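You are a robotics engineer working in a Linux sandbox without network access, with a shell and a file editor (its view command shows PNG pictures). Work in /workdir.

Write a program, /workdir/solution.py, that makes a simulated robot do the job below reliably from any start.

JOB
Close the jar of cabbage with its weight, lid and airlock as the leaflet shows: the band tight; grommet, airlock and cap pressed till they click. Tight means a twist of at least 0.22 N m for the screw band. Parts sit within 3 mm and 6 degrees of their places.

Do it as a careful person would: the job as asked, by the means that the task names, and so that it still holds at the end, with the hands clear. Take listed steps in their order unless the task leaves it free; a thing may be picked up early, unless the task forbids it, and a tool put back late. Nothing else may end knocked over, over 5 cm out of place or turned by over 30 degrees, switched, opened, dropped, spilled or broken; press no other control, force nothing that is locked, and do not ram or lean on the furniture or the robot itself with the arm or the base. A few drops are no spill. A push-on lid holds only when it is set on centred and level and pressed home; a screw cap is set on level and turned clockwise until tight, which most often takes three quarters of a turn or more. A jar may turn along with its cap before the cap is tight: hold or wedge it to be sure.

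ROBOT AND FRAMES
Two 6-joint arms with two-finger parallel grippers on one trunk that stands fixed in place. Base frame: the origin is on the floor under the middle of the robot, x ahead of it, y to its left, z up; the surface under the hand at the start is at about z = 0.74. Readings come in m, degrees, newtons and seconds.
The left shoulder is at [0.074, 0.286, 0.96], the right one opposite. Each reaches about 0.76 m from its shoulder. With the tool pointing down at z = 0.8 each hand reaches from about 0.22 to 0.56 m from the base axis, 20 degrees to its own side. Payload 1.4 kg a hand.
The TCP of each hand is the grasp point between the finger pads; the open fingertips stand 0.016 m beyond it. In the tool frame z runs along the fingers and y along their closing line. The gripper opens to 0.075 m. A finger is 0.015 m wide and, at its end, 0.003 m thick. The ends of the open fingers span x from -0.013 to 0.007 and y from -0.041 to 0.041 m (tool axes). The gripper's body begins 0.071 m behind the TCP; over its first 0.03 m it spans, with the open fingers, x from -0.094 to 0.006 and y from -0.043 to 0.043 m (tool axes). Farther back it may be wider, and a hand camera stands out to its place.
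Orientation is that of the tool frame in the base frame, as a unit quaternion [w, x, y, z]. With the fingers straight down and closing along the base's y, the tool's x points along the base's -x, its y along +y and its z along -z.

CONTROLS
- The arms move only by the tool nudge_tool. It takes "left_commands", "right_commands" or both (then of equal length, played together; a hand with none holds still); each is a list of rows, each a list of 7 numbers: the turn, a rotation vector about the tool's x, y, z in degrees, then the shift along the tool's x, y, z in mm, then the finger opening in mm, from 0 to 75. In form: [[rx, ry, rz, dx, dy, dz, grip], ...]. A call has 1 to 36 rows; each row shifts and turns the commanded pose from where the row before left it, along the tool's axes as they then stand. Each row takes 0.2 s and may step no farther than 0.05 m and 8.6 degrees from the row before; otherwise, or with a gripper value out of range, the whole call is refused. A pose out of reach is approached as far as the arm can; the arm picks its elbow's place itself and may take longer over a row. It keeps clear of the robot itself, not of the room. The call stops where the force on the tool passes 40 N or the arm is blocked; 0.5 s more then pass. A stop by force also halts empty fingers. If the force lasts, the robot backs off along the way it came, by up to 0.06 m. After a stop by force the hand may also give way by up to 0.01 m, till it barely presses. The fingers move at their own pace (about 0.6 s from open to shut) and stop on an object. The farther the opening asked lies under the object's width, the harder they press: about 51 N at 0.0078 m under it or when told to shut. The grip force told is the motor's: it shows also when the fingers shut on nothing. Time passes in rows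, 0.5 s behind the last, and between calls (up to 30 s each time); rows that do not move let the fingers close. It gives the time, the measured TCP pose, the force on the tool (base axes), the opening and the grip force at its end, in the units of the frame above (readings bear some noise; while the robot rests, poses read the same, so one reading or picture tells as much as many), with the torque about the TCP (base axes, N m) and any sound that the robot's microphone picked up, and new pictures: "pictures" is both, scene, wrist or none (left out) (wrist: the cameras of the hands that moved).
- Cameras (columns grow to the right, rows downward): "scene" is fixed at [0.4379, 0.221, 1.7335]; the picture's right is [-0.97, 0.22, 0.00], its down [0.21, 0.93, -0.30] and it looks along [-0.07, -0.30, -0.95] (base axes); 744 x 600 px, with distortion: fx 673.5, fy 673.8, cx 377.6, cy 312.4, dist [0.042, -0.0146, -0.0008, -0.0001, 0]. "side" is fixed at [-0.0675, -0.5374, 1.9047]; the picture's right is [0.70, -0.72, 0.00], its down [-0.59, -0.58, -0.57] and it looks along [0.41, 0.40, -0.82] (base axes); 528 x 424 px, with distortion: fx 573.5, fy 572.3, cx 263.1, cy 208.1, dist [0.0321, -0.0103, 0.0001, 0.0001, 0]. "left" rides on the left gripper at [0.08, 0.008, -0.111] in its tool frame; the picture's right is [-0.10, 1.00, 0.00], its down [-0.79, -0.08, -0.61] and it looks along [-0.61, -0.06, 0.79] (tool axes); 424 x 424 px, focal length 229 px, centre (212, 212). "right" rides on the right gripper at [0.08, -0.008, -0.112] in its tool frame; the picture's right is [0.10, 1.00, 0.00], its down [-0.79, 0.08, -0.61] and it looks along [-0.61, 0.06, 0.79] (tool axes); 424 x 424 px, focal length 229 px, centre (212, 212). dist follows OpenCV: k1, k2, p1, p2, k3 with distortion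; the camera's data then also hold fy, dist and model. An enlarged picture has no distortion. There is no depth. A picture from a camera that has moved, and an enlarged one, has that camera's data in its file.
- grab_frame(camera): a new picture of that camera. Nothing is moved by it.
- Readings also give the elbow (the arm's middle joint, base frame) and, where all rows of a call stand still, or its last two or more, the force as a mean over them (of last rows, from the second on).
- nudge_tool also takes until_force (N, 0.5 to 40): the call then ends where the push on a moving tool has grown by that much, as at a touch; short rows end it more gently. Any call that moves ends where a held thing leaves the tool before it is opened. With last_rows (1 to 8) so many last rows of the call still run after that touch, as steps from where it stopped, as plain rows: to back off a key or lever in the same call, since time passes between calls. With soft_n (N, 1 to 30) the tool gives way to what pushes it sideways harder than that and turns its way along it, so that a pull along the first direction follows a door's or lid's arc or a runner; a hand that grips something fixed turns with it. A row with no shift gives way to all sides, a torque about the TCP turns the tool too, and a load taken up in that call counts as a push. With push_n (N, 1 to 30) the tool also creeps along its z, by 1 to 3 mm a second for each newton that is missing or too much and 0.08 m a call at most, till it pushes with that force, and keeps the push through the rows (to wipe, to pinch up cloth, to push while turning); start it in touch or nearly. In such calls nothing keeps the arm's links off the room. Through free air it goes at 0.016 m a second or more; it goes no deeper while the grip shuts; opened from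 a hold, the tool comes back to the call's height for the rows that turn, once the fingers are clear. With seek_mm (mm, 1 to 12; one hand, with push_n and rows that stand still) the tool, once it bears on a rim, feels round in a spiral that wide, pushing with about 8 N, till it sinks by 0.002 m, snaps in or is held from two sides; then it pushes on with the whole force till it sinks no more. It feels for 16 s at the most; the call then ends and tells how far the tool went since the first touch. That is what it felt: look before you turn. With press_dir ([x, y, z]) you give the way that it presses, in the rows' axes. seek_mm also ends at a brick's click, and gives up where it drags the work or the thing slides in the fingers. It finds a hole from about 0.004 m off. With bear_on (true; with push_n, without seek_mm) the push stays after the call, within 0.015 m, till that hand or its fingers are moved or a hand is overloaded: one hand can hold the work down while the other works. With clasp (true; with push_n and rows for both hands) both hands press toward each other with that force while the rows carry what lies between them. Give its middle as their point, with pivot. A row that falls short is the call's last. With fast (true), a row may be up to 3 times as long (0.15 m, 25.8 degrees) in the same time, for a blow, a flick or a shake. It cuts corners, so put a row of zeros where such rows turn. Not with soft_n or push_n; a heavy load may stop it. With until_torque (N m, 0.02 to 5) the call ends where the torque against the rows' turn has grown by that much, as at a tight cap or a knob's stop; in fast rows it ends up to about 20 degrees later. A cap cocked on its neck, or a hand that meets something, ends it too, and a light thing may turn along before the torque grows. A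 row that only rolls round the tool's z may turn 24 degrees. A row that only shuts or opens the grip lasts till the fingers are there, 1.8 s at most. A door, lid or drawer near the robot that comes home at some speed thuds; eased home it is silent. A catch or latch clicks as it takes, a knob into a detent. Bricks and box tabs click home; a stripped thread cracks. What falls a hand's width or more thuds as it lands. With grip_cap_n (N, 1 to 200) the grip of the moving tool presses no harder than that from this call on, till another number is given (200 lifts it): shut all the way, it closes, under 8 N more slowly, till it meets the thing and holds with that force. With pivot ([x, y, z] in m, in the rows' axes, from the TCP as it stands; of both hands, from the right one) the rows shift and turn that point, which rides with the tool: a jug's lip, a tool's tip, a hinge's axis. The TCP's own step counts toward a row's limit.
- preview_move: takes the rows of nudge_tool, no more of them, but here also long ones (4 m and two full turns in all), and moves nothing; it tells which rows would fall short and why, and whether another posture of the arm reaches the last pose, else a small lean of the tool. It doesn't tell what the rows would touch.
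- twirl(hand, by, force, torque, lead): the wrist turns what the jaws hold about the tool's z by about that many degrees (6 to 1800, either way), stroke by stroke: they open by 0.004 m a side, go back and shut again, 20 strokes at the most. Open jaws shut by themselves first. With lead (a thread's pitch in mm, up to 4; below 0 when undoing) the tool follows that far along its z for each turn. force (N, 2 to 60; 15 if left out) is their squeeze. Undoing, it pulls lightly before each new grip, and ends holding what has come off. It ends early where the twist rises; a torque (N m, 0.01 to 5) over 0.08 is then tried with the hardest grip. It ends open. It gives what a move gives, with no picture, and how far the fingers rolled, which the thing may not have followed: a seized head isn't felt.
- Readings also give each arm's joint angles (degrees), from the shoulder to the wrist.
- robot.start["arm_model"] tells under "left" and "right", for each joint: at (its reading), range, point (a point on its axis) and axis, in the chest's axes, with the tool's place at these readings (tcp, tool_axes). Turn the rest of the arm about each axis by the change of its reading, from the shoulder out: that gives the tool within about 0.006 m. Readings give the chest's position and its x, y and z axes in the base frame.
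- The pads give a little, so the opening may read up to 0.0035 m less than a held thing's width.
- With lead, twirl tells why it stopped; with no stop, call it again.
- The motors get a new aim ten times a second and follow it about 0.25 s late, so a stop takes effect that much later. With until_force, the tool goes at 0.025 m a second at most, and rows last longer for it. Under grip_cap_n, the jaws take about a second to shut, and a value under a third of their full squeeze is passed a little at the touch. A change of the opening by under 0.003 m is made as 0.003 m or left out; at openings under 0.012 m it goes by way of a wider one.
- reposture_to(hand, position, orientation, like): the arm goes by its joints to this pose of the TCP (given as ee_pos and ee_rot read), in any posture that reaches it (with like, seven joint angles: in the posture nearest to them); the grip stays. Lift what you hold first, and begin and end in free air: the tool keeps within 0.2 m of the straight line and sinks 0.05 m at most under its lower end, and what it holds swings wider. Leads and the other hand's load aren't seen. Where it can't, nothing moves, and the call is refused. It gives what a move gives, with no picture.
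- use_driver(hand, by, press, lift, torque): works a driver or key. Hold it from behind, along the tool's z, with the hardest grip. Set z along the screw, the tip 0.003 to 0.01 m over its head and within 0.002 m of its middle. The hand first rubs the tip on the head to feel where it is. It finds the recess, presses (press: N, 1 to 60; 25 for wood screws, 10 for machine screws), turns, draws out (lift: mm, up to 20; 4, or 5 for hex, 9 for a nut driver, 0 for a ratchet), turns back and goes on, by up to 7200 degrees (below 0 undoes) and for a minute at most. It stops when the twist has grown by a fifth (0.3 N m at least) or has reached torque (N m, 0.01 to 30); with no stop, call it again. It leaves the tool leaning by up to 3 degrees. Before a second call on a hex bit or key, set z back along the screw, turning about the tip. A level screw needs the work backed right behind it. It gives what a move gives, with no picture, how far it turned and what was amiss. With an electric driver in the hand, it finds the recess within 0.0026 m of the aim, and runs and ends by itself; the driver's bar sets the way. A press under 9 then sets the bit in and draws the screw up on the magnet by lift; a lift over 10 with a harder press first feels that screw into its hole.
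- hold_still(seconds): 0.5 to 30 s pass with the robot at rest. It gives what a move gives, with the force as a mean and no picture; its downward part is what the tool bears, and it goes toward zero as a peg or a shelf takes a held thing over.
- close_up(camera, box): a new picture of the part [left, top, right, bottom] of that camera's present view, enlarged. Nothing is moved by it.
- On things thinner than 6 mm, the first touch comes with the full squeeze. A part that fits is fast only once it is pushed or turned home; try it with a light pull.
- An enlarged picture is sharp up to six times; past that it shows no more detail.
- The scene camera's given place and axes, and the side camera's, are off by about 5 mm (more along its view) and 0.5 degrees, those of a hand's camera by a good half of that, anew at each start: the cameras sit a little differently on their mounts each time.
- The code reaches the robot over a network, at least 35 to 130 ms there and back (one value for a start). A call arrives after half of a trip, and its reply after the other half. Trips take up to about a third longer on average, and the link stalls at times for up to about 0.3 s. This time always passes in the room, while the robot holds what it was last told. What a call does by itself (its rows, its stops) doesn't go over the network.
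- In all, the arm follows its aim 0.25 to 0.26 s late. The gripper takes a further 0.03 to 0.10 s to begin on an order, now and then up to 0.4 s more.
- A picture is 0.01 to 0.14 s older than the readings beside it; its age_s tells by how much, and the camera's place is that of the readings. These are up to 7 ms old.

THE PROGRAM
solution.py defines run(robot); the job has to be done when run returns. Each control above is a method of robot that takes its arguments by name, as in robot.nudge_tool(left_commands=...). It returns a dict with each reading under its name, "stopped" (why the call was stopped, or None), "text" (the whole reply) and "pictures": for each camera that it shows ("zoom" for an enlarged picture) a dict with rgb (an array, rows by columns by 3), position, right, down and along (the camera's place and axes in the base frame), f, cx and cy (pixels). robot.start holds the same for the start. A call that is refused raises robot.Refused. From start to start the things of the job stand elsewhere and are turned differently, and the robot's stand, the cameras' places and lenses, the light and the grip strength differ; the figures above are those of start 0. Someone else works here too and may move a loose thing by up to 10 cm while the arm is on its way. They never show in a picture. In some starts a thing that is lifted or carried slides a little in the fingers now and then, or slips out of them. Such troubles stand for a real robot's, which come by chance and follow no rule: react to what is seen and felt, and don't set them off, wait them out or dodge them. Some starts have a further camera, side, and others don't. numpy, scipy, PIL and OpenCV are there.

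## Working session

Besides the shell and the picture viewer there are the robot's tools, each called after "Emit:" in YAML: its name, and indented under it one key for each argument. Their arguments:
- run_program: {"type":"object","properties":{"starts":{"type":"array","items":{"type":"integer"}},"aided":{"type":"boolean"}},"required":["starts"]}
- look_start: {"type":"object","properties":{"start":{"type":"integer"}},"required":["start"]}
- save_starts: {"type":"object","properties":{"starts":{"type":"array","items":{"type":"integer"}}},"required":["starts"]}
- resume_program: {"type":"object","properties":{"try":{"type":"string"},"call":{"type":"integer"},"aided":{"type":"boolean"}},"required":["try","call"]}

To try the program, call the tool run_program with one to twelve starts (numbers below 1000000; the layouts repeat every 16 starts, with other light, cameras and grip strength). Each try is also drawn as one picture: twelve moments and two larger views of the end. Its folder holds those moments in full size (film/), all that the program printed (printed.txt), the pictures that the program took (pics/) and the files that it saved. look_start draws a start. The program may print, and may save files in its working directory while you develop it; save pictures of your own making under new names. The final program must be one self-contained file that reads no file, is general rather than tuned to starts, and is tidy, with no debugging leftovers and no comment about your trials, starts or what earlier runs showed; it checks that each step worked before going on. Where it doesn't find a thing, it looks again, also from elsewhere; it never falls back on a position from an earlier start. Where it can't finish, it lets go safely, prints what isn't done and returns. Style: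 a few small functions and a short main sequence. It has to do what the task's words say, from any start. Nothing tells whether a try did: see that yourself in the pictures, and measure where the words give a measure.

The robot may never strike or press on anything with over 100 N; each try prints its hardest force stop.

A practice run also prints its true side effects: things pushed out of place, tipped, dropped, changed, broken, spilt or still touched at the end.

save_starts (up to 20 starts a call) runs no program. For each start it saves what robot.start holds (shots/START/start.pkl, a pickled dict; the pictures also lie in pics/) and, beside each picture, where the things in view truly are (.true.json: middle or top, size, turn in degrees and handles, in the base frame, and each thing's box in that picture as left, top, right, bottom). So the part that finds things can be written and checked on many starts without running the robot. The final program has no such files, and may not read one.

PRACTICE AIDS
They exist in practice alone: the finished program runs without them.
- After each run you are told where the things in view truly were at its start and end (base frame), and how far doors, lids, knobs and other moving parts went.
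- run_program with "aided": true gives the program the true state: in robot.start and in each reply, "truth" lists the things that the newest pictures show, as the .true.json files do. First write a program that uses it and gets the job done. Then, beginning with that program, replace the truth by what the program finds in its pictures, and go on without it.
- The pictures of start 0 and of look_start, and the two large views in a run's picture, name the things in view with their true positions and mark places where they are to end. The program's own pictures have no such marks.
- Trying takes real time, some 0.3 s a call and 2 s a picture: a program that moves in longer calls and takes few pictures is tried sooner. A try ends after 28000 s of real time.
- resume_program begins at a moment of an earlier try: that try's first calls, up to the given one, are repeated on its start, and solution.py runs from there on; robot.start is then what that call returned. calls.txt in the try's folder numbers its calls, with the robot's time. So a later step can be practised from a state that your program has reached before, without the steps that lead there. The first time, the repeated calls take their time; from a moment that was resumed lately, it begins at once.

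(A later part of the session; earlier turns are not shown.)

```bash
cd /workdir; cat src/h_find.py
```

```text
# ---------------------------------------------------------------- finding the things

class Cell:
    """The robot's arms and fixed cameras, and what they know of the room."""

    def __init__(self, robot):
        self.arms, self.room = [Arm(robot, side) for side in SIDES], Room()
        self.arms[0].other, self.arms[1].other = self.arms[::-1]
        self.cameras = [Camera(robot, name) for name in ('scene', 'side') if name in robot.start['pictures']]
        self.scene, self.refusal = self.cameras[0], robot.Refused

    @property
    def clicks(self):
        """How many parts have been heard to click in and not out again."""
        return sum(arm.clicks for arm in self.arms)

    def pause(self):
        """After a mishap: takes the strain off the arms and notes the postures they were in."""
        for arm in self.arms:
            arm.relax()
            arm.mishaps.append(arm.joints)

    def park(self):
        for arm in sorted(self.arms, key=lambda arm: arm.load is not None):
            arm.park(self.room)


def candidates(camera, room, name, overview):
    """The poses of a thing at the spots where its colour shows, the best first."""
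    matches = []
    for spot in islice(spots(overview, room, name), 5):
        if camera.sees(spot) and all(norm(spot - m.pose[:3, 3]) > 1.3 * SHAPES[name].size or m.share < 0.5 for m in matches):
            matches.append(recognise([camera.look(spot, max(0.06, 1.3 * SHAPES[name].size))], room, name, spot)[0])
            if matches[-1].share > 0.7 or name in ('leaflet', 'jar'):
                break
    return [match.pose for match in sorted(matches, key=lambda match: -match.evidence) if match.share > 0.25]


def find(cell, name, overview):
    """The pose of a large thing, by the scene camera or else by another."""
    for camera in cell.cameras:
        for T in candidates(camera, cell.room, name, overview if camera is cell.scene else camera.look()):
            return T
    raise Failed(f'the {name} was not found')


def survey(cell):
    """Finds the boards, by them the scene camera's errors, and then all the other things."""
    room, scene = cell.room, cell.scene
    cell.park()
    overview = scene.look()
    for name in BOARDS:
        room[name] = find(cell, name, overview)
    sight = np.mean([unit(room[name][:3, 3] - overview.eye) for name in BOARDS], 0)
    scene.gains = balance(overview, room)
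    scene.shift = sight / sight[2] * np.average([TABLE + Board.height / 2 - room[name][2, 3] for name in BOARDS], weights=[2, 1])
    overview = scene.look()
    for name in BOARDS:
        room[name] = room.rested(name, shifted(room[name], scene.shift), overview.eye)
    for name in ('leaflet', 'jar'):
        room[name] = find(cell, name, overview)
    for name in ('cap', 'bell', 'ring', 'band', 'lid', 'weight', 'body', 'grommet'):
        room.update({name: T for T in candidates(scene, room, name, overview)[:1]})


def warm_up(arm, room):
    """Finds the errors of an arm's readings by looking at the boards from several postures."""
    arm.find_fingers()
    near, far = sorted(room.ground().values(), key=lambda T: -T[1, 3] * SIDES[arm.side])
    for board, dip, distance, swing in ((near, 55, 0.38, 0), (near, 40, 0.3, 35), (far, 45, 0.34, 0), (near, 55, 0.28, -25)):
        postures, sights = arm.vantages(room, board[:3, 3], dip + np.array([-10, 0, 10]), [distance, distance + 0.05])
        if len(postures):
            wish = rot(swing * RAD * UP) @ unit((board[:3, 3] - shoulder(arm.side)) * [1, 1, 0]) - UP * np.tan(dip * RAD)
            arm.travel(room, postures[np.argmax(sights @ wish)])
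            arm.find_itself(room)
    arm.park(room)


def match_jar(camera, room, spot, reach):
    """The jar, with what is on it, near a spot."""
    stack, T = room.stack()
    T = shifted(T, (spot - T[:3, 3]) * [1, 1, 0])
    view = camera.look(T[:3, 3] - 0.04 * UP, 0.115)
    seen = view.at_height(view.pixel(sweep(view, stack, [T], reach)[0][:3, 3]), T[2, 3])
    return fit([view], stack, frame(p=seen), belief([0.02, 0.02, 1e-3], 1e-4), slack=2 * MM)


def follow_jar(cell):
    """Looks whether the jar stands where it did, and finds it again if it does not."""
    room = cell.room
    names, T = room.stacked(), room.stack()[1]
    match = match_jar(cell.scene, room, T[:3, 3], 0.012)
    for camera, enough in zip(cell.cameras, (0.48, 0.35)):
        if match.share < enough:
            others = [match_jar(camera, room, spot, 0.04) for spot in islice(spots(camera.look(), room.ground(), 'jar'), 2)]
            match = max([match, *others], key=lambda m: m.evidence)
    if match.share < 0.3:
        raise Failed('the jar was not found')
    room.update({name: shifted(room[name], (match.pose - T)[:3, 3] * [1, 1, 0]) for name in names})


def take_stock(cell):
    """Clears the cameras' sight and looks whether the jar or a board has been moved."""
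    room = cell.room
    cell.park()
    follow_jar(cell)
    overview = cell.scene.look()
    overview.screens = [(SHAPES[name], room[name]) for name in room.stacked()]
    for name in BOARDS:
        if judge(overview, SHAPES[name], room[name])[0] < 0.4:
            room[name] = room.rested(name, find(cell, name, overview), overview.eye)


def look_closely(cell, name, views):
    """A picture of a part from near by, from a side that the other views don't show; None if no hand gets near."""
    room, options = cell.room, []
    point = room[name][:3, 3]
    seen_from = unit(point - np.array([view.eye for view in views]))
    for arm in cell.arms:
        postures, sights = arm.vantages(room, point, [30, 42, 55], [0.2, 0.25])
        rays = point - sights[:, None] * np.arange(0.03, 0.2, 0.01)[:, None]
        unhindered = np.minimum(room.without(name).gap(rays).min(1) / SHAPES[name].size, 0.8)
        value = 2 * unhindered - (sights @ seen_from.T).max(1) - 3 * norm((arm.pose(postures) @ arm.mount)[:, :3, 3] - point)
        value += 0.7 * np.abs(sights @ room[name][:3, 2]) * (name == 'bell')
        options += [(v, arm, q) for v, q in zip(value - 0.4 * postures[:, 4] ** 2 - abs(point[1] - shoulder(arm.side)[1]), postures)]
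    if not options:
        return None
    options.sort(key=lambda option: -option[0])
    arm = options[0][1]
    arm.other.park(room)
    arm.travel(room, *[q for _, holder, q in options if holder is arm][:30:6])
    arm.find_itself(room)
    return arm.look_at(room, name, 0.025)


def examine(cell, name):
    """Looks at a part from more and more sides till it is clear how it lies; tells whether it is there at all."""
    room = cell.room
    cell.park()
    views = [cell.scene.look_at(room, name, 0.025)]
    for enough in (0.42 if name == 'body' else 0.55, 0.35, 0.35):
        views.append(look_closely(cell, name, views))
        if views[-1] is None:
            return len(views) > 2
        best, *others = recognise(views, room, name, room[name][:3, 3])
        if best.share < enough:
            return len(views) > 2
        room[name] = best.pose
        if all(m.evidence < best.evidence - 1.5 for m in others if angle(m.pose[:3, 2], best.pose[:3, 2]) > 25 * RAD):
            break
    return True


def guesses(cell, name):
    """Where a part may be: where it was, then wherever the fixed cameras and the hands' cameras show its colour."""
    room = cell.room
    if name in room:
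        yield room[name]
    for camera in cell.cameras:
        cell.park()
        yield from candidates(camera, room.fixtures(), name, camera.look())[:3]
    for arm, y in product(cell.arms, (0.35, 0.1)):
        postures, sights = arm.vantages(room, np.array([0.45, y * SIDES[arm.side], TABLE]), [55, 65], [0.38, 0.44])
        if len(postures):
            arm.other.park(room)
            arm.travel(room, postures[sights[:, 0].argmax()])
            yield from candidates(arm, room.fixtures(), name, arm.look())[:2]


def locate(cell, name):
    for T in guesses(cell, name):
        cell.room[name] = T
        if cell.scene.sees(T[:3, 3]) and examine(cell, name):
            return
        del cell.room[name]
    raise Failed(f'the {name} was not found')
```

```bash
cd /workdir; cat src/i_handle.py
```

```text
# ---------------------------------------------------------------- looking at the jar's top

def with_load(room, arm):
    return Room(room, **{arm.load.name: arm.pose() @ arm.load.pose}) if arm.load else room


def watch(arm, room, point):
    """Puts an arm's camera where it sees a point from the side of the other one's."""
    theirs = unit((point - arm.other.place()[:3, 3]) * [1, 1, 0])
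    arm.grip = 0.075
    postures, sights = arm.vantages(room, point, [10, 20, 30], [0.24, 0.28, 0.33, 0.38])
    if not len(postures):
        raise Failed(f'the {arm.side} arm finds no place to watch from')
    distances = norm((arm.pose(postures) @ arm.mount)[:, :3, 3] - point)
    cost = (sights @ theirs) ** 2 + 2 * distances + 0.2 * postures[:, 4] ** 2 + np.abs(sights[:, 2] + 0.34)
    arm.travel(room, *postures[np.argsort(cost)[:40:8]])


def register(arm, room, reach, top):
    """A picture of the jar from its neck up to the height top, by which the arm's position is corrected."""
    (stack, T), low = room.stack(), TABLE + 0.125
    view = arm.look(np.r_[T[:2, 3], (low + top) / 2], max(0.055, (top - low) / 2 + 0.008) + 0.5 * reach)
    view.screens += [(SHAPES[a.load.name], a.pose() @ a.load.pose) for a in (arm, arm.other) if a.load]
    depths = np.linspace(-1, 1, 7 if reach > 0.01 else 3) * reach
    tried = sweep(view, stack, [shifted(T, unit(T[:3, 3] - view.eye) * depth) for depth in depths], reach, 0.3)
    matches = [fit([view], stack, S, belief(0.005, 0.01)) for S in [T, *tried[:len(depths) // 2]]]
    match = max(matches, key=lambda m: m.evidence - 0.35 * norm((m.pose - T)[:3, 3]) / reach)
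    if match.share < 0.38:
        raise Failed('the jar is not seen where it was')
    arm.shift = arm.shift + (T - match.pose)[:3, 3]
    view.camera = arm.place()
    return view


def measure(views, room, name, reach, turns=(np.zeros(3),)):
    """The pose of a part on or over the jar that lies within reach of where it is thought to be."""
    shape, T = SHAPES[name], room[name]
    for view in views:
        view.screens = [s for s in view.screens if isinstance(s[0], Fingers)]
        view.screens += [(SHAPES[other], room[other]) for other in room.stacked() if other != name]
    if reach < 2 * MM:
        return fit(views, shape, T, belief([reach, reach, 0.3 * reach], 0.01, axis=T[:3, 2]), slack=MM)
    for view in views * 2:
        T = sweep(view, shape, [turned(T, turn, T[:3, 3]) for turn in turns], reach, 0.25)[0]
    T = fit(views, shape, T, belief(reach, 0.1, axis=T[:3, 2]), slack=2 * MM).pose
    return fit(views, shape, T, belief(reach, 0.1, axis=T[:3, 2]), slack=0.7 * MM)


def off_seat(room, name):
    """How far a part is beside its seat (mm), how high its foot is (mm), and its tilt (degrees)."""
    offset = (room[name] - seat_pose(room, name, 0))[:3, 3] / MM
    return norm(offset[:2]), offset[2], angle(room[name][:3, 2], UP) / RAD


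def seated(room, name):
    """Whether a part is in its seat, though perhaps not yet pressed or screwed home."""
    if name not in room.stacked():
        return False
    (aside, height, tilt), seat, play = off_seat(room, name), SEATS[name], 2 if name == 'bell' else 1
    return aside < 3 * play and tilt < 6 * play and seat.home - 3 < height < min(seat.entered, seat.home + 9)


def inspect(cell, name, height, reach):
    """Measures how a part sits on the jar, both hands' cameras being in place; forgets it if it isn't there."""
    room = cell.room
    room[name] = seat_pose(room, name, height)
    views = [register(arm, room, reach, room.stack()[1][2, 3] + 0.03) for arm in cell.arms]
    turns = np.r_[[[0, 0, 0]], 0.2 * heading(np.arange(6) * np.pi / 3)]
    match = max((measure(views, room, name, r, t) for r, t in ((2 * MM, turns[:1]), (10 * MM, turns))), key=lambda m: m.evidence)
    room[name] = match.pose
    if match.share < 0.5:
        del room[name]
        raise Failed(f'the {name} is not seen on the jar')


def gather(cell):
    """Brings both hands' cameras to the jar's top."""
    for arm in cell.arms:
        watch(arm, cell.room, cell.room.stack()[1][:3, 3])


# ---------------------------------------------------------------- taking a part and putting it down

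def nearest_spin(T, G, tool):
    """The tool pose with the grasp G on a part at T, spun about the part's axis so as to be nearest to a given one."""
    M = G[:3, :3] @ tool[:3, :3].T @ T[:3, :3]
    return T @ frame(rot(UP * np.arctan2(M[0, 1] - M[1, 0], M[0, 0] + M[1, 1]))) @ G


def aim_at(arm, room, name):
    """Corrects the arm's pose and the part's by pictures from the hand."""
    if name in room.stacked():
        return register(arm, room, 0.018, mouth(room, name)[2] + 0.01)
    arm.find_itself(room)
    view, shape = arm.look_at(room, name, 0.02), SHAPES[name]
    T = room.rested(name, sweep(view, shape, [room[name]], 0.015, 0.3)[0], view.eye)
    match = fit([view], shape, T, belief([0.005, 0.005, 0.002], 0.02, axis=T[:3, 2]))
    if match.share < 0.45:
        raise Failed(f'the {name} is not where it was')
    room[name] = match.pose


def reach_for(room, name, move):
    """Puts the open fingers around a part; gives the tool's pose."""
    arm, tool = move.arm, room[name] @ move.pick
    arm.other.park(room)
    arm.grip = move.opening
    arm.travel(room, arm.solve(backed(tool, 0.06)))
    aim_at(arm, room, name)
    tool = nearest_spin(room[name], move.pick, tool)
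    arm.settle(backed(tool, 0.025), 1.5 * MM)
    arm.settle(backed(tool, 0.003), 1.5 * MM)
    arm.settle(tool, tries=4, push=4)
    return tool


def take(room, name, move):
    arm, tool = move.arm, reach_for(room, name, move)
    arm.set_grip(max(move.width - 0.005, 0), SQUEEZE[name])
    arm.play([arm.aim] * 2)
    if not arm.gripping or arm.width > move.width + 0.003:
        arm.set_grip(move.opening)
        raise Failed(f'the fingers did not get the {name}')
    arm.load = Load(name, np.linalg.inv(move.pick), move.width, move.opening)
    del room[name]
    arm.glide(shifted(tool, 0.04 * UP))


def held_way(arm):
    return Grasps(spun(np.linalg.inv(arm.load.pose))[None], np.array([arm.load.width]), np.array([arm.load.opening]), None)


def lower(arm, T, guided=0.0):
    """Lowers the tool to T, or till a light push moves it no farther; the last stretch may be guided. Gives what is left."""
    force, left = 0, (arm.pose() - T)[2, 3]
    while left > 0.5 * MM and force < 6:
        if not arm.bear([T], force, arm.tip, min(left, 3 * MM)):
            raise Failed(f'the {arm.side} hand could not be lowered')
        before, left = left, (arm.pose() - T)[2, 3]
        arm.correct((0.5 if left > guided else 0.15) * difference(T, arm.pose()) * [1, 1, 0, 0.5, 0.5, 0.5])
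        force += before - left < MM
    arm.relax()
    return left


def let_go(arm, room):
    load, arm.load = arm.load, None
    room[load.name] = arm.pose() @ load.pose
    arm.set_grip(load.opening)
    arm.glide(backed(arm.goal, 0.06))


def set_down(arm, room, places):
    """Sets the held part down in the handiest of some poses; tells whether any was within reach."""
    way = held_way(arm)
    values = np.array([rate([arm], room, way, T)[0, 0] - norm((T - arm.pose())[:2, 3]) for T in places])
    if not np.isfinite(values).any():
        return False
    place, spin = np.unravel_index(values.argmax(), values.shape)
    tool = places[place] @ way.poses[0, spin]
    arm.travel(room, arm.solve(shifted(tool, 0.04 * UP)))
    arm.find_itself(room)
    arm.settle(shifted(tool, 0.008 * UP), 1.5 * MM)
    lower(arm, shifted(tool, -0.002 * UP), 0.005)
    let_go(arm, room)
    return True


def put_aside(arm, room):
    """Sets the held part down wherever it can be: at rest if possible, else tilted and low over the ground."""
    name = arm.load.name
    for tilts, drop in ((None, 0), (None, 0.01), ([25, 50], 0.005), ([25, 50, 75, 110, 145], 0.025)):
        if set_down(arm, room, rests(room, name, tilts, drop)):
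            return
    raise Failed(f'there is no place to set the {name} down')


# ---------------------------------------------------------------- bringing a part to its seat

def sight(arm, room, reach):
    """Measures where the held part is with respect to its seat."""
    name, base = arm.load.name, SEATS[arm.load.name].base
    views = [register(a, room, reach, mouth(with_load(room, arm), name)[2]) for a in (arm, arm.other)]
    if base != 'jar':
        room[base] = measure(views, with_load(room, arm), base, MM).pose
    match = measure(views, with_load(room, arm), name, reach, np.outer([0, -0.12, 0.12, -0.25, 0.25], arm.pose()[:3, 1]))
    if match.share < 0.45:
        raise Failed(f'the {name} is not seen in the fingers')
    arm.load = arm.load._replace(pose=np.linalg.inv(arm.pose()) @ match.pose)


def over(arm, room, height):
    """The tool pose at which the held part is upright over its seat, its foot at this height."""
    return nearest_spin(seat_pose(room, arm.load.name, height), np.linalg.inv(arm.load.pose), arm.goal)


def line_up(arm, room):
    """Brings the held part over its seat, and the other hand's camera beside it."""
    name, way = arm.load.name, held_way(arm)
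    values = rate_seat([arm], room, way, name)[0, 0]
    spins = [spin for spin in np.argsort(-values) if values[spin] > -np.inf]
    arm.travel(room, *arm.solve(seat_pose(room, name, SEATS[name].touch + 15) @ way.poses[0, spins[:9:3]]))
    register(arm, room, 0.018, mouth(with_load(room, arm), name)[2])
    watch(arm.other, with_load(room, arm), mouth(room, SEATS[name].base))
    sight(arm, room, 0.018)
    arm.settle(over(arm, room, SEATS[name].touch + 10), 1.5 * MM)


def centre(arm, room, height):
    """Moves and measures till the held part is upright over its seat."""
    for _ in range(6):
        arm.settle(over(arm, room, height), 0.7 * MM)
        sight(arm, room, 0.005)
        error = difference(over(arm, room, 0), arm.pose())
        if norm(error[:2]) < 0.7 * MM and norm(error[3:5]) < 1.5 * RAD:
            return


def insert(arm, room):
    """Lowers the held part into its seat and lets it go there."""
    name, seat = arm.load.name, SEATS[arm.load.name]
    for _ in range(3):
        centre(arm, room, seat.touch + 5)
        left = lower(arm, over(arm, room, seat.release), (seat.touch - seat.release) * MM)
        if seat.release + left / MM < seat.entered:
            return let_go(arm, room)
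        arm.glide(over(arm, room, seat.touch + 10))
    raise Failed(f'the {name} does not go in')


def deliver(cell, arm):
    """Puts the held part into its seat; after a mishap that leaves it in the fingers, looks round and tries once more."""
    try:
        line_up(arm, cell.room)
        insert(arm, cell.room)
    except Failed as mishap:
        if not (arm.load and arm.gripping):
            raise
        print(f'{arm.load.name}: {mishap}')
        cell.pause()
        take_stock(cell)
        line_up(arm, cell.room)
        insert(arm, cell.room)
```

```bash
cd /workdir; cat src/j_fasten.py
```

```text
# ---------------------------------------------------------------- pressing and screwing home

# the opening, how far the fingertips reach down into the body, the least, best and greatest lean, and the count of clicks
# when the part is home; the body is pressed by its tube
Touch = namedtuple('Touch', 'opening depth leans clicks', defaults=[0])
TOUCHES = {'grommet': Touch(0.013, 0, (7.5, 18, 50), 1), 'body': Touch(0, 0.018, (20, 28, 45), 2),
           'bell': Touch(0, 0.015, (27, 32, 37)), 'cap': Touch(0.008, 0, (7.5, 18, 50), 3)}
PRESSED = ('grommet', 'body', 'cap')
TAPER = np.array([0.51, 0, 0.86])  # from the middle of the shut fingers to their tips


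def pressing_pose(arms, room, top, touch, shift=0.02 * UP):
    """The arm and the tool pose, free also when shifted, that can press hardest at or under a point, and that force."""
    az, lean = (v.ravel() for v in np.meshgrid(np.arange(-180, 180, 5) * RAD, np.arange(touch.leans[0], touch.leans[2] + 1, 2.5)))
    R, options = leaning(az, lean * RAD), []
    poses, hand = frame(R, top - R @ (FINGERTIPS - touch.depth * TAPER)), hand_balls(touch.opening)
    both = np.array([poses, shifted(poses, shift + touch.depth * UP)])
    free = (room.gap(carry(both, hand[:, :3])) - hand[:, 3]).min((0, 2)) > 0
    for arm in arms:
        q = arm.solve(both)
        force = np.minimum(arm.strength(q[0], top), 34 if touch.clicks else 10)
        spare = np.minimum(arm.leeway(q), 4 * arm.elbow_room(room, q)).min(0)
        value = force - np.interp(lean, touch.leans, [3, 0, 8]) + 30 * np.minimum(spare, 0.12) - 5 * arm.misgiving(q[0])
        options += [(value[i], arm, poses[i], force[i]) for i in np.flatnonzero(free & (spare > 2 * RAD))]
    if not options:
        raise Failed('no fingertip gets there')
    return max(options, key=lambda option: option[0])[1:]


def poise(arm, room, tool, touch):
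    """Brings the fingertips to just over the jar's top, checking their place on the way; gives a pose to go back to."""
    above = [shifted(tool, UP * (touch.depth + gap)) for gap in (0.02, 0.005, 0.004)]
    arm.other.park(room)
    arm.grip = touch.opening
    arm.travel(room, arm.solve(above[0]))
    for T, reach in zip(above, (0.015, 0.005, 0.003)):
        arm.settle(T)
        register(arm, room, reach, carry(tool, FINGERTIPS)[2] + touch.depth + 0.02)
    arm.settle(above[-1], 0.6 * MM)
    if touch.depth:
        arm.settle(shifted(tool, 0.007 * UP), MM, 4, push=4)
    return above[0]


def press_home(cell, name):
    """Presses a part down with the fingertips, harder and harder, till it clicks."""
    room, top, touch = cell.room, mouth(cell.room, name), TOUCHES[name]
    arm, tool, most = pressing_pose(cell.arms, room.without(name), top, touch)
    above = poise(arm, room, tool, touch)
    arm.glide(shifted(tool, -0.004 * UP), 2 * MM)
    for force in np.arange(2, most + 5, 2):
        height = (arm.pose() - tool)[2, 3]
        missed = height < -0.015 or force == 8 and height > 0.005
        if cell.clicks >= touch.clicks or missed or not arm.bear([tool] * 2, force, top):
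            break
    arm.relax()
    arm.set_grip(0)
    arm.glide(above)
    if cell.clicks < touch.clicks:
        raise Failed(f'the {name} did not click')


def draw_along(arm, tool, way):
    """Sets the fingertips down on something, draws them along a level way and lifts them off."""
    arm.settle(shifted(tool, 0.004 * UP), 0.5 * MM)
    for force in np.arange(0.5, 5, 0.5):
        if (arm.pose() - tool)[2, 3] > 0.7 * MM:
            arm.bear([tool], force, arm.tip, MM)
    start, lead = arm.pose(), arm.lead
    for step in range(1, 30):
        T = shifted(start, way * min(1, step * 4 * MM / norm(way)))
        if not arm.bear([T], 3.5, arm.tip) or norm((arm.pose() - start)[:2, 3] - way[:2]) < 0.25 * norm(way):
            break
        arm.correct(0.5 * difference(T, arm.pose()) * [1, 1, 0, 0.5, 0.5, 0.5])
    end, arm.lead = arm.pose(), lead
    arm.bear([end], 3, arm.tip)
    arm.glide(shifted(end, 0.03 * UP))


def centre_bell(cell):
    """Slides the bell, which hangs loose in the body, toward the middle of its tube."""
    room, touch = cell.room, TOUCHES['bell']
    way = 1.4 * (mouth(room, 'body') - mouth(room, 'bell')) * [1, 1, 0]
    arm, tool, _ = pressing_pose(cell.arms, room.without('bell').without('body'), mouth(room, 'body') - way / 2, touch)
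    poise(arm, room, tool, touch)
    draw_along(arm, tool, way)


def drag(cell, name):
    """Draws a part that can't be grasped into the open, with the fingertips resting on it or in it."""
    room, others = cell.room, cell.room.without(name)
    middle, ways = room[name][:3, 3], 0.04 * heading(np.arange(12) * np.pi / 6)
    top = np.r_[middle[:2], carry(room[name], SHAPES[name].hull)[:, 2].max()]
    gaps = [SHAPES[other].gap(carry(np.linalg.inv(T), middle + np.array([ways / 2, ways]))) for other, T in others.items()]
    way = ways[np.argmax(np.minimum(gaps, 0.06).sum((0, 1)) - 0.6 * norm((middle + ways)[:, :2] - [0.42, 0]))]
    arm, tool, _ = pressing_pose(cell.arms, others, top, Touch(0, 0, (5, 18, 70)), way)
    arm.other.park(room)
    arm.grip = 0
    arm.travel(room, arm.solve(shifted(tool, 0.05 * UP)))
    aim_at(arm, room, name)
    draw_along(arm, shifted(tool, room[name][:3, 3] - middle), way)
    room[name] = shifted(room[name], 0.7 * way)


def longest_stroke(arms, room):
    """The grasp with which the band can be turned farthest while pressed down, and by how many radians."""
    ways, T, options = grasps('band'), seat_pose(room, 'band', SEATS['band'].home + 2), []
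    wanted = (ways.merit > -0.6) & (ways.poses[:, 0, 2, 2] < -0.6)
    for arm, values in zip(arms, rate(arms, room.without('band'), ways, T, wanted)):
        q = arm.solve(T @ ways.poses)
        good = (values > -np.inf) & (arm.leeway(q) > 4 * RAD) & (arm.strength(q, T[:3, 3]) > 22)
        good &= np.abs(q - np.roll(q, 1, 1)).max(2) < 1
        runs = np.cumprod([np.roll(good, k, 1) for k in range(18)], 0).sum(0)
        value = np.minimum(runs, 13) + 5 * ways.merit[:, None]
        w, spin = np.unravel_index(value.argmax(), value.shape)
        options.append((Move(value[w, spin], arm, ways.width[w], ways.opening[w], ways.poses[w, spin], None), runs[w, spin] - 1))
    move, steps = max(options, key=lambda option: option[0].value)
    if steps < 2:
        raise Failed('no hand can turn the band')
    return move, steps * 12 * RAD


def tight(twists):
    """Whether the twists read so far show 0.22 N m, with a margin for the wrist's friction."""
    return np.clip(np.subtract(twists, 0.3), 0, 0.06).sum() > 0.11


def turn_stroke(arm, start, axis, stroke, twists):
    """Turns the gripped band clockwise, pressing down so that the jar stays, and notes the twists. Gives the angle turned."""
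    for turn in np.arange(0, stroke + 1e-6, 6 * RAD)[1:]:
        borne = arm.bear([turned(start, -turn * UP, axis)], 20 if max(twists) > 0.2 else 16, axis)
        twists.append(arm.reply[arm.side + '_ft_torque'][2] * borne)
        if not borne or tight(twists) or (arm.pose() - start)[2, 3] < -0.015:
            break
    return turn


def screw_band(cell):
    """Turns the band stroke by stroke till it is tight, following the jar if that creeps."""
    room = cell.room
    move, stroke = longest_stroke(cell.arms, room)
    arm, axis, total, twists = move.arm, room['band'][:3, 3], 0, [0]
    room['band'] = frame(p=axis)
    start = reach_for(room, 'band', move)
    lowest = start[2, 3] - (off_seat(room, 'band')[1] - SEATS['band'].home) * MM
    while total < 5 * np.pi:
        arm.set_grip(0, 200)
        if abs(arm.width - move.width) > 0.005:
            break
        turn = turn_stroke(arm, start, axis, stroke, twists)
        arm.relax()
        creep = (arm.pose() - turned(start, -turn * UP, axis))[:3, 3] * [1, 1, 0]
        arm.set_grip(move.opening)
        if norm(creep) > 3 * MM:
            start, axis = shifted(start, creep), axis + creep
            room.update({name: shifted(room[name], creep) for name in room.stacked()})
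        if tight(twists):
            return arm.glide(backed(arm.goal, 0.04))
        total += turn
        start = shifted(start, -UP * min(turn / (2 * np.pi) * 4 * MM, max(start[2, 3] - lowest, 0)))
        arm.move(arm.solve(np.array([turned(start, -a * UP, axis) for a in np.linspace(turn, 0, 12)])) + arm.lead)
        arm.settle(start, 1.2 * MM, 4)
    arm.set_grip(move.opening)
    raise Failed('the band does not get tight')


# ---------------------------------------------------------------- the job

def work_on(cell, name, goes_left):
    """Takes a part as far toward its place as one go allows; tells whether it is home."""
    room, seat = cell.room, SEATS[name]
    take_stock(cell)
    if name in room.stacked():
        gather(cell)
        inspect(cell, name, seat.home, 0.018)
    else:
        locate(cell, name)
    if not seated(room, name):
        move = plan(cell.arms, room, name)
        if move is None:
            drag(cell, name)
            return False
        take(room, name, move)
        if move.place is not None:
            set_down(move.arm, room, [move.place])
            return False
        deliver(cell, move.arm)
        inspect(cell, name, min(seat.release, seat.home + 5) if name in ('band', *PRESSED) else seat.home, 0.006)
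    if not seated(room, name):
        raise Failed(f'the {name} sits askew')
    if name == 'bell' and goes_left > 3 and norm((mouth(room, 'bell') - mouth(room, 'body'))[:2]) > 2.3 * MM:
        centre_bell(cell)
        return False
    if name in ('band', *PRESSED):
        screw_band(cell) if name == 'band' else press_home(cell, name)
        take_stock(cell)
        gather(cell)
        inspect(cell, name, seat.home, 0.018)
        if not seated(room, name) or off_seat(room, name)[1] > seat.home + 2.5:
            raise Failed(f'the {name} is not home')
    return True


def free_hands(cell):
    """Notes a part that has slipped out, and sets down one that is still held."""
    room = cell.room
    for arm in cell.arms:
        if arm.load and not arm.gripping:
            name = arm.load.name
            if name in with_load(room, arm).stacked():
                room[name] = seat_pose(room, name, SEATS[name].home)
            arm.load = None
    for arm in cell.arms:
        if arm.load:
            take_stock(cell)
            put_aside(arm, room)


def install(cell, name):
    """Works on a part till it is home, starting afresh after each mishap."""
    for arm in cell.arms:
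        arm.mishaps.clear()
    for goes_left in range(12, 0, -1):
        try:
            free_hands(cell)
            if work_on(cell, name, goes_left):
                return
        except (Failed, cell.refusal) as mishap:
            print(f'{name}: {mishap}')
            cell.pause()
    raise Failed(f'the {name} could not be put in place')


def withdraw(cell):
    """Lets go of what is held and takes the hands away, as far as that can be done."""
    for step in (free_hands, Cell.park):
        try:
            step(cell)
        except (Failed, cell.refusal) as mishap:
            print(mishap)


def run(robot):
    cell, left = Cell(robot), list(PARTS)
    try:
        survey(cell)
        for arm in cell.arms:
            warm_up(arm, cell.room)
        for name in PARTS:
            install(cell, name)
            left.remove(name)
        print('the jar is closed')
    except (Failed, robot.Refused) as reason:
        print(f'{reason}; not done: {", ".join(left)}')
    withdraw(cell)
```

```bash
cd /workdir; cat src/c_view.py src/d_parts.py
```

```text
# ---------------------------------------------------------------- fitting shapes to pictures

def likeness(rgb, colours, tolerance):
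    """How near each pixel is to a range of colours, 0 to 1."""
    def features(c):
        return np.log(np.float32(c) + 8) @ np.float32([[1, 0, 0], [-1, -1, 0.15], [0, 1, 0]])
    pixels, ends, least = features(rgb), features(colours), np.inf
    for a, b in zip(ends[:-1], ends[1:]):
        nearest = a + np.clip((pixels - a) @ (b - a) / np.sum((b - a) ** 2), 0, 1)[..., None] * (b - a)
        least = np.minimum(least, norm(pixels - nearest) / (tolerance * (1 + 2.5 * norm(nearest[..., :2]))))
    return np.exp(-0.5 * least ** 2)


class View:
    """A picture without distortion, the camera's place, and the things that may hide others in it."""

    def __init__(self, picture, gains=1.0):
        self.R = rot(rotvec(np.c_[picture['right'], picture['down'], picture['along']]))
        self.eye, self.screens = np.array(picture['position']), []
        self.f, self.centre = picture['f'], np.array([picture['cx'], picture['cy']]) - 0.5
        self.rgb = cv2.GaussianBlur(picture['rgb'].astype(np.float32), (0, 0), 1.0) * np.float32(gains)
        self.extent, self.tint, self.maps = np.array(self.rgb.shape[1::-1]), np.ones_like(self.rgb[..., 0]), {}

    @property
    def camera(self):
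        return frame(self.R, self.eye)

    @camera.setter
    def camera(self, T):
        self.R, self.eye = T[:3, :3], T[:3, 3]

    def favour(self, colours):
        """From now on edges count less where none of these colours is near."""
        self.maps, self.tint = {}, 0.4 + 0.6 * cv2.dilate(np.float32(likeness(self.rgb, colours, 0.07)), np.ones((9, 9)))
        return self

    def showing(self, seen, T):
        """A copy whose camera is moved so that what it shows at the pose seen lies at T."""
        view = copy(self)
        view.eye = self.eye + (T - seen)[:3, 3]
        view.screens = [(screen, shifted(S, (T - seen)[:3, 3])) for screen, S in self.screens]
        return view

    def pixel(self, X):
        d = (X - self.eye) @ self.R
        return self.centre + self.f * d[..., :2] / np.maximum(d[..., 2:], 1e-3)

    def scale(self, X):
        return self.f / np.maximum((X - self.eye) @ self.R[:, 2], 1e-3)

    def ray(self, u):
        u = (u - self.centre) / self.f
        return np.concatenate([u, np.ones_like(u[..., :1])], -1) @ self.R.T

    def at_height(self, u, z):
        ray = self.ray(u)
        return self.eye + ray * (z - self.eye[2]) / np.minimum(ray[..., 2:], -1e-3)

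    def box(self, centre, radius):
        """The part of the picture that shows a ball, or None."""
        u, r = self.pixel(centre), radius * self.scale(centre) / (unit(centre - self.eye) @ self.R[:, 2])
        low, high = np.maximum(u - r, 0), np.minimum(u + r, self.extent)
        return [int(v) for v in (*low, *high)] if (high - low).min() > max(0.7 * r, 8) else None

    def outline(self, shape, T, screened=True):
        """A shape's edge points, their pixels, normals and weights, and the share that is in sight."""
        X, tangents, weights = shape.edges(carry(np.linalg.inv(T), self.eye))
        X, tangents = carry(T, X), tangents @ T[:3, :3].T
        u = self.pixel(X)
        normals = unit(self.pixel(X + 1e-4 * tangents) - u)[:, ::-1] * [-1, 1]
        seen = (np.abs(u - self.extent / 2) < self.extent / 2 - 4).all(1) | (not screened)
        seen &= ~hidden(X, self.eye, self.screens if screened else ())
        return X[seen], u[seen], normals[seen], weights[seen], weights[seen].sum() / weights.sum()

    def crossings(self, u, normals, reach):
        """The four clearest edges along each normal: their offsets and strengths."""
        steps = np.arange(-reach, reach + 1)
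        line = np.float32(u[:, None] + np.arange(-reach - 5, reach + 6)[:, None] * normals[:, None])
        across = np.float32(normals[:, None, ::-1] * [-2.5, 2.5])
        profile = sum(cv2.remap(self.rgb, line + k * across, None, cv2.INTER_LINEAR, borderMode=cv2.BORDER_REPLICATE)
                      for k in (-1, 0, 1)) / 3
        slope = norm(profile[:, 2:] - profile[:, :-2]) / 2
        before, here, after = slope[:, 3:-5], slope[:, 4:-4], slope[:, 5:-3]
        offsets = steps + np.clip(0.5 * (before - after) / np.minimum(before - 2 * here + after, -1e-9), -0.5, 0.5)
        relief = np.maximum(here - np.minimum(slope[:, :-8], slope[:, 8:]), 0) / (profile[:, 5:-5].mean(2) + 40)
        strengths = (here >= before) * (here > after) * relief ** 2 / (relief ** 2 + 0.014 ** 2)
        best = np.argsort(-strengths, 1)[:, :4]
        return np.take_along_axis(offsets, best, 1), np.take_along_axis(strengths, best, 1)

    def directions(self, shrink):
        """Maps of how clearly an edge runs through each pixel, for twelve directions of its normal."""
        small = cv2.resize(np.log(self.rgb + 20), None, fx=shrink, fy=shrink, interpolation=cv2.INTER_AREA)
        gx, gy = cv2.Sobel(small, -1, 1, 0) / 8, cv2.Sobel(small, -1, 0, 1) / 8
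        xx, yy, xy = (gx * gx).sum(2), (gy * gy).sum(2), (gx * gy).sum(2)
        maps = [((xx - yy) * np.cos(t) + 2 * xy * np.sin(t)) / (xx + yy + 0.035 ** 2) for t in np.arange(12) * np.pi / 6]
        return np.maximum(np.float32(maps), 0) ** 2 * cv2.resize(self.tint, xx.shape[::-1], interpolation=cv2.INTER_AREA)


def belief(shift, tilt, spin=1e-4, axis=UP):
    """The information matrix of a pose known to within these spreads (m, rad)."""
    H = np.diag(np.r_[np.ones(3) / np.square(shift), np.ones(3) / tilt ** 2])
    H[3:, 3:] += np.outer(axis, axis) * (1 / spin ** 2 - 1 / tilt ** 2)
    return H


def difference(A, B):
    return np.r_[(A - B)[:3, 3], rotvec(A[:3, :3] @ B[:3, :3].T)]


Match = namedtuple('Match', 'pose share evidence')


def fit(views, shape, T, prior, slack=1.5 * MM):
    """Moves a shape on to the edges in the views, held toward T by the prior."""
    home = T
    for stage in (1, 0.55, 0.3, 0.15):
        terms, step = [], np.zeros(6)
        for view in views:
            X, u, normals, weights, _ = view.outline(shape, T)
            if len(X) >= 12:
                spread, d = max(stage * slack * view.scale(T[:3, 3]), 1.0), (X - view.eye) @ view.R
                offsets, strengths = view.crossings(u, normals, int(2.5 * spread) + 2)
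                J = np.c_[normals, -np.sum(normals * d[:, :2], 1) / d[:, 2]] * view.f / d[:, 2:] @ view.R.T
                terms.append((np.c_[J, np.cross(X - T[:3, 3], J)] / spread, offsets / spread, strengths, weights))
        if not terms:
            break
        J, offsets, strengths, weights = map(np.concatenate, zip(*terms))
        for s in (1, 1, 0.85, 0.7, 0.7):
            match = strengths * np.exp(-0.5 * ((offsets - (J @ step)[:, None]) / s) ** 2)
            total = match.sum(1) + 1e-9
            weighted = J.T * weights * total / (total + 0.25) * np.minimum(1, 1.5 * strengths.max(1)) / (9 * s * s)
            step = np.linalg.solve(weighted @ J + prior, weighted @ ((match * offsets).sum(1) / total) + prior @ difference(home, T))
        T = shifted(turned(T, step[3:], T[:3, 3]), step[:3])
    verdicts = np.array([judge(view, shape, T) for view in views])
    return Match(T, verdicts[:, 0].mean(), verdicts[:, 1].sum())


def judge(view, shape, T):
    """What share of a shape's edges the view shows, and by how much those outweigh the missing ones."""
    X, u, normals, weights, in_sight = view.outline(shape, T)
    if len(X) < 12:
        return 0.0, -1.0
    pitch = shape.step * view.scale(T[:3, 3])
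    spread = max(0.13 * pitch, 1.0)
    offsets, strengths = view.crossings(u, normals, int(2.5 * spread) + 2)
    match = (strengths * np.exp(-0.5 * (offsets / spread) ** 2)).max(1)
    apart = u[:, None] - u
    crowd = np.exp(-0.5 * (np.sum(apart * normals, 2) / (1.5 * spread)) ** 2 - 0.5 * (norm(apart) / pitch) ** 2)
    weights = weights / crowd.sum(1)
    return match @ weights / weights.sum() * min(1, in_sight / 0.3), (match - 0.3) @ weights * shape.step / shape.size


def slide(view, shape, poses, reach, grain=0.45):
    """Slides each pose across the picture to where its edges match best; gives the scores and the poses there."""
    scale = view.scale(poses[0][:3, 3])
    shrink = round(min(1, 1 / (grain * shape.step * scale)), 2)
    maps = view.maps[shrink] = view.maps[shrink] if shrink in view.maps else view.directions(shrink)
    r = int(reach * scale * shrink) + 1
    limit, maps = np.array(maps.shape[:0:-1]) + r, np.pad(maps, ((0, 0), (2 * r + 1,) * 2, (2 * r + 1,) * 2))
    scores, found = [], []
    for T in poses:
        _, u, normals, weights, _ = view.outline(shape, T, screened=False)
        way = np.round(np.arctan2(normals[:, 1], normals[:, 0]) * 12 / np.pi).astype(int) % 12
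        u = np.clip(np.round((u + 0.5) * shrink - 0.5), -r - 1, limit).astype(int) + r + 1
        score = np.zeros((2 * r + 1, 2 * r + 1), np.float32)
        for (x, y), k, w in zip(u.tolist(), way.tolist(), weights.tolist()):
            score += w * maps[k, y:y + 2 * r + 1, x:x + 2 * r + 1]
        offset = (np.array(np.unravel_index(score.argmax(), score.shape))[::-1] - r) / shrink
        scores.append(score.max() / weights.sum())
        found.append(shifted(T, view.R[:, :2] @ offset / view.scale(T[:3, 3])))
    return np.array(scores), np.array(found)


def sweep(view, shape, poses, reach, grain=0.45):
    """The poses, slid on to the picture's edges, the best first."""
    scores, found = slide(view, shape, poses, reach, grain)
    return found[np.argsort(-scores)]


# ---------------------------------------------------------------- the things of the job

SHAPES = {
    'jar': Turned([(0, 0, -1), (48, 0, 0), (48, 87, 0), (47, 95, 0), (43.8, 102.7, 0), (38.4, 109, 0), (32.4, 113.5, 0),
                   (26, 117.4, 0.8), (26, 162, 0.25), (22.3, 162, -1), (22.3, 137.7, -1), (21, 137.7, 0.6), (0, 137.7, 0)],
                  [(48, 0, 113), (28, 113, 158, 22.3), (26, 158, 162, 22.3)],
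                  [(0, 0), (45, 0), (45, 90), (38, 106), (20.5, 117), (20.5, 137), (0, 137)]),
    'weight': Turned([(0, 0, 0), (18.6, 0, 0), (20.1, 0.6, 0), (21, 2, 0), (21, 9.3, 0), (20.1, 10.7, 0), (18.6, 11.2, 0),
                      (7, 11.2, 0.4), (7, 19.6, 0), (6.4, 20.8, 0), (5, 21.3, 0), (0, 21.3, 0)], [(21, 0, 11), (7, 11, 21)]),
    'ring': Turned([(19, 0, 0.7), (20.1, 0, 0.7), (21.5, 5, 0.3), (26, 5, 0.7), (26, 9, 0.7), (19, 9, 0.7)],
                   [(21.5, 0, 5, 19), (26, 5, 9, 19)]),
    'lid': Turned([(8, 0, 0.7), (17, 0, 0.7), (18, 5, 0.3), (26, 5, 0.7), (26, 6.9, 0.7), (12.5, 6.9, 0.5),
                   (12.5, 15.9, 0.7), (8, 15.9, 0.7)], [(18, 0, 5), (26, 5, 7), (12.5, 7, 16)]),
    'band': Turned([(27.9, 0, 0.7), (30, 0, 0.7), (30, 17, 0), (29.1, 21, 0.7), (21.1, 21, 0.7), (21.1, 18, 0.7),
                    (27.5, 18, 0.1)], [(30, 0, 21)]),
    'grommet': Turned([(4.7, 0, 0.7), (6.25, 0, 0.7), (7.1, 2.9, 0), (7.1, 8, 0.3), (10.55, 8, 0.7), (10.55, 17, 0.7),
                       (5.85, 17, 0.7)], [(7, 0, 8), (10.5, 8, 17)]),
    'body': Turned([(0, 0, 0), (3.1, 0, 0.3), (4.4, 1.8, 0), (4.4, 14, 0.3), (12, 14, 0.6), (17, 20, 0.7), (17, 74, 0.5),
                    (14.2, 74, 0.5), (14.2, 20, -1), (3.9, 20, 0), (3.9, 53.4, 0), (2.8, 56, 0.8), (0, 56, 0)],
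                   [(4.5, 0, 14), (14, 14, 17), (17, 17, 74)],
                   [(0, 0), (3.1, 0), (4.4, 1.8), (4.4, 14), (12, 14), (17, 20), (3.9, 20), (3.9, 53.4), (2.8, 56), (0, 56)]),
    'bell': Turned([(9, 0, 0.7), (11, 0, 0.7), (11, 30, 0), (10.85, 31.7, 0.3), (9.6, 32, 0), (0, 32, 0), (0, 30, 0),
                    (9, 30, 0)], [(11, 0, 32)]),
    'cap': Turned([(18.4, 0, 0.7), (20.5, 0, 0.7), (20.5, 11, 0), (20.3, 12.1, 0.7), (0, 12.1, 0), (0, 9, 0),
                   (17.5, 9, 0.2)], [(20.5, 0, 12)]),
    'lid board': Board(0.18), 'airlock board': Board(0.14), 'leaflet': Leaflet()}

PARTS = ['weight', 'ring', 'lid', 'band', 'grommet', 'body', 'bell', 'cap']
BOARDS = ['lid board', 'airlock board']
RESTS = {'weight': [0, 143, 180], 'ring': [0, 180], 'lid': [0, 180], 'band': [0, 90, 180], 'grommet': [0, 63, 90, 180],
         'body': [0, 90, 180], 'bell': [0, 90, 180], 'cap': [0, 90, 180]}  # tilts at which they lie on the flat
WOOD = np.array([210, 183, 143])
COLOURS = {  # from shade to glare, in a light in which the boards look like WOOD
    'jar': [(70, 35, 52), (135, 70, 105), (200, 150, 178)],
    'weight': [(150, 135, 105), (205, 190, 155), (223, 207, 176), (232, 224, 208)],
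    'ring': [(150, 65, 22), (205, 105, 45), (227, 143, 83), (228, 175, 135)],
    'lid': [(70, 68, 66), (140, 136, 130), (231, 226, 216), (250, 250, 250)],
    'band': [(80, 60, 18), (128, 98, 29), (200, 165, 70), (233, 221, 177)],
    'grommet': [(20, 18, 17), (45, 42, 40), (100, 94, 88)],
    'body': [(120, 128, 128), (166, 176, 173), (235, 235, 232)],
    'bell': [(35, 65, 100), (81, 131, 174), (125, 167, 192), (174, 195, 210)],
    'cap': [(130, 25, 20), (196, 59, 42), (225, 129, 119), (230, 175, 168)],
    'leaflet': [(150, 148, 142), (235, 231, 222)],
    **dict.fromkeys(BOARDS, [(70, 52, 32), (150, 125, 90), WOOD, (226, 206, 175)])}
```

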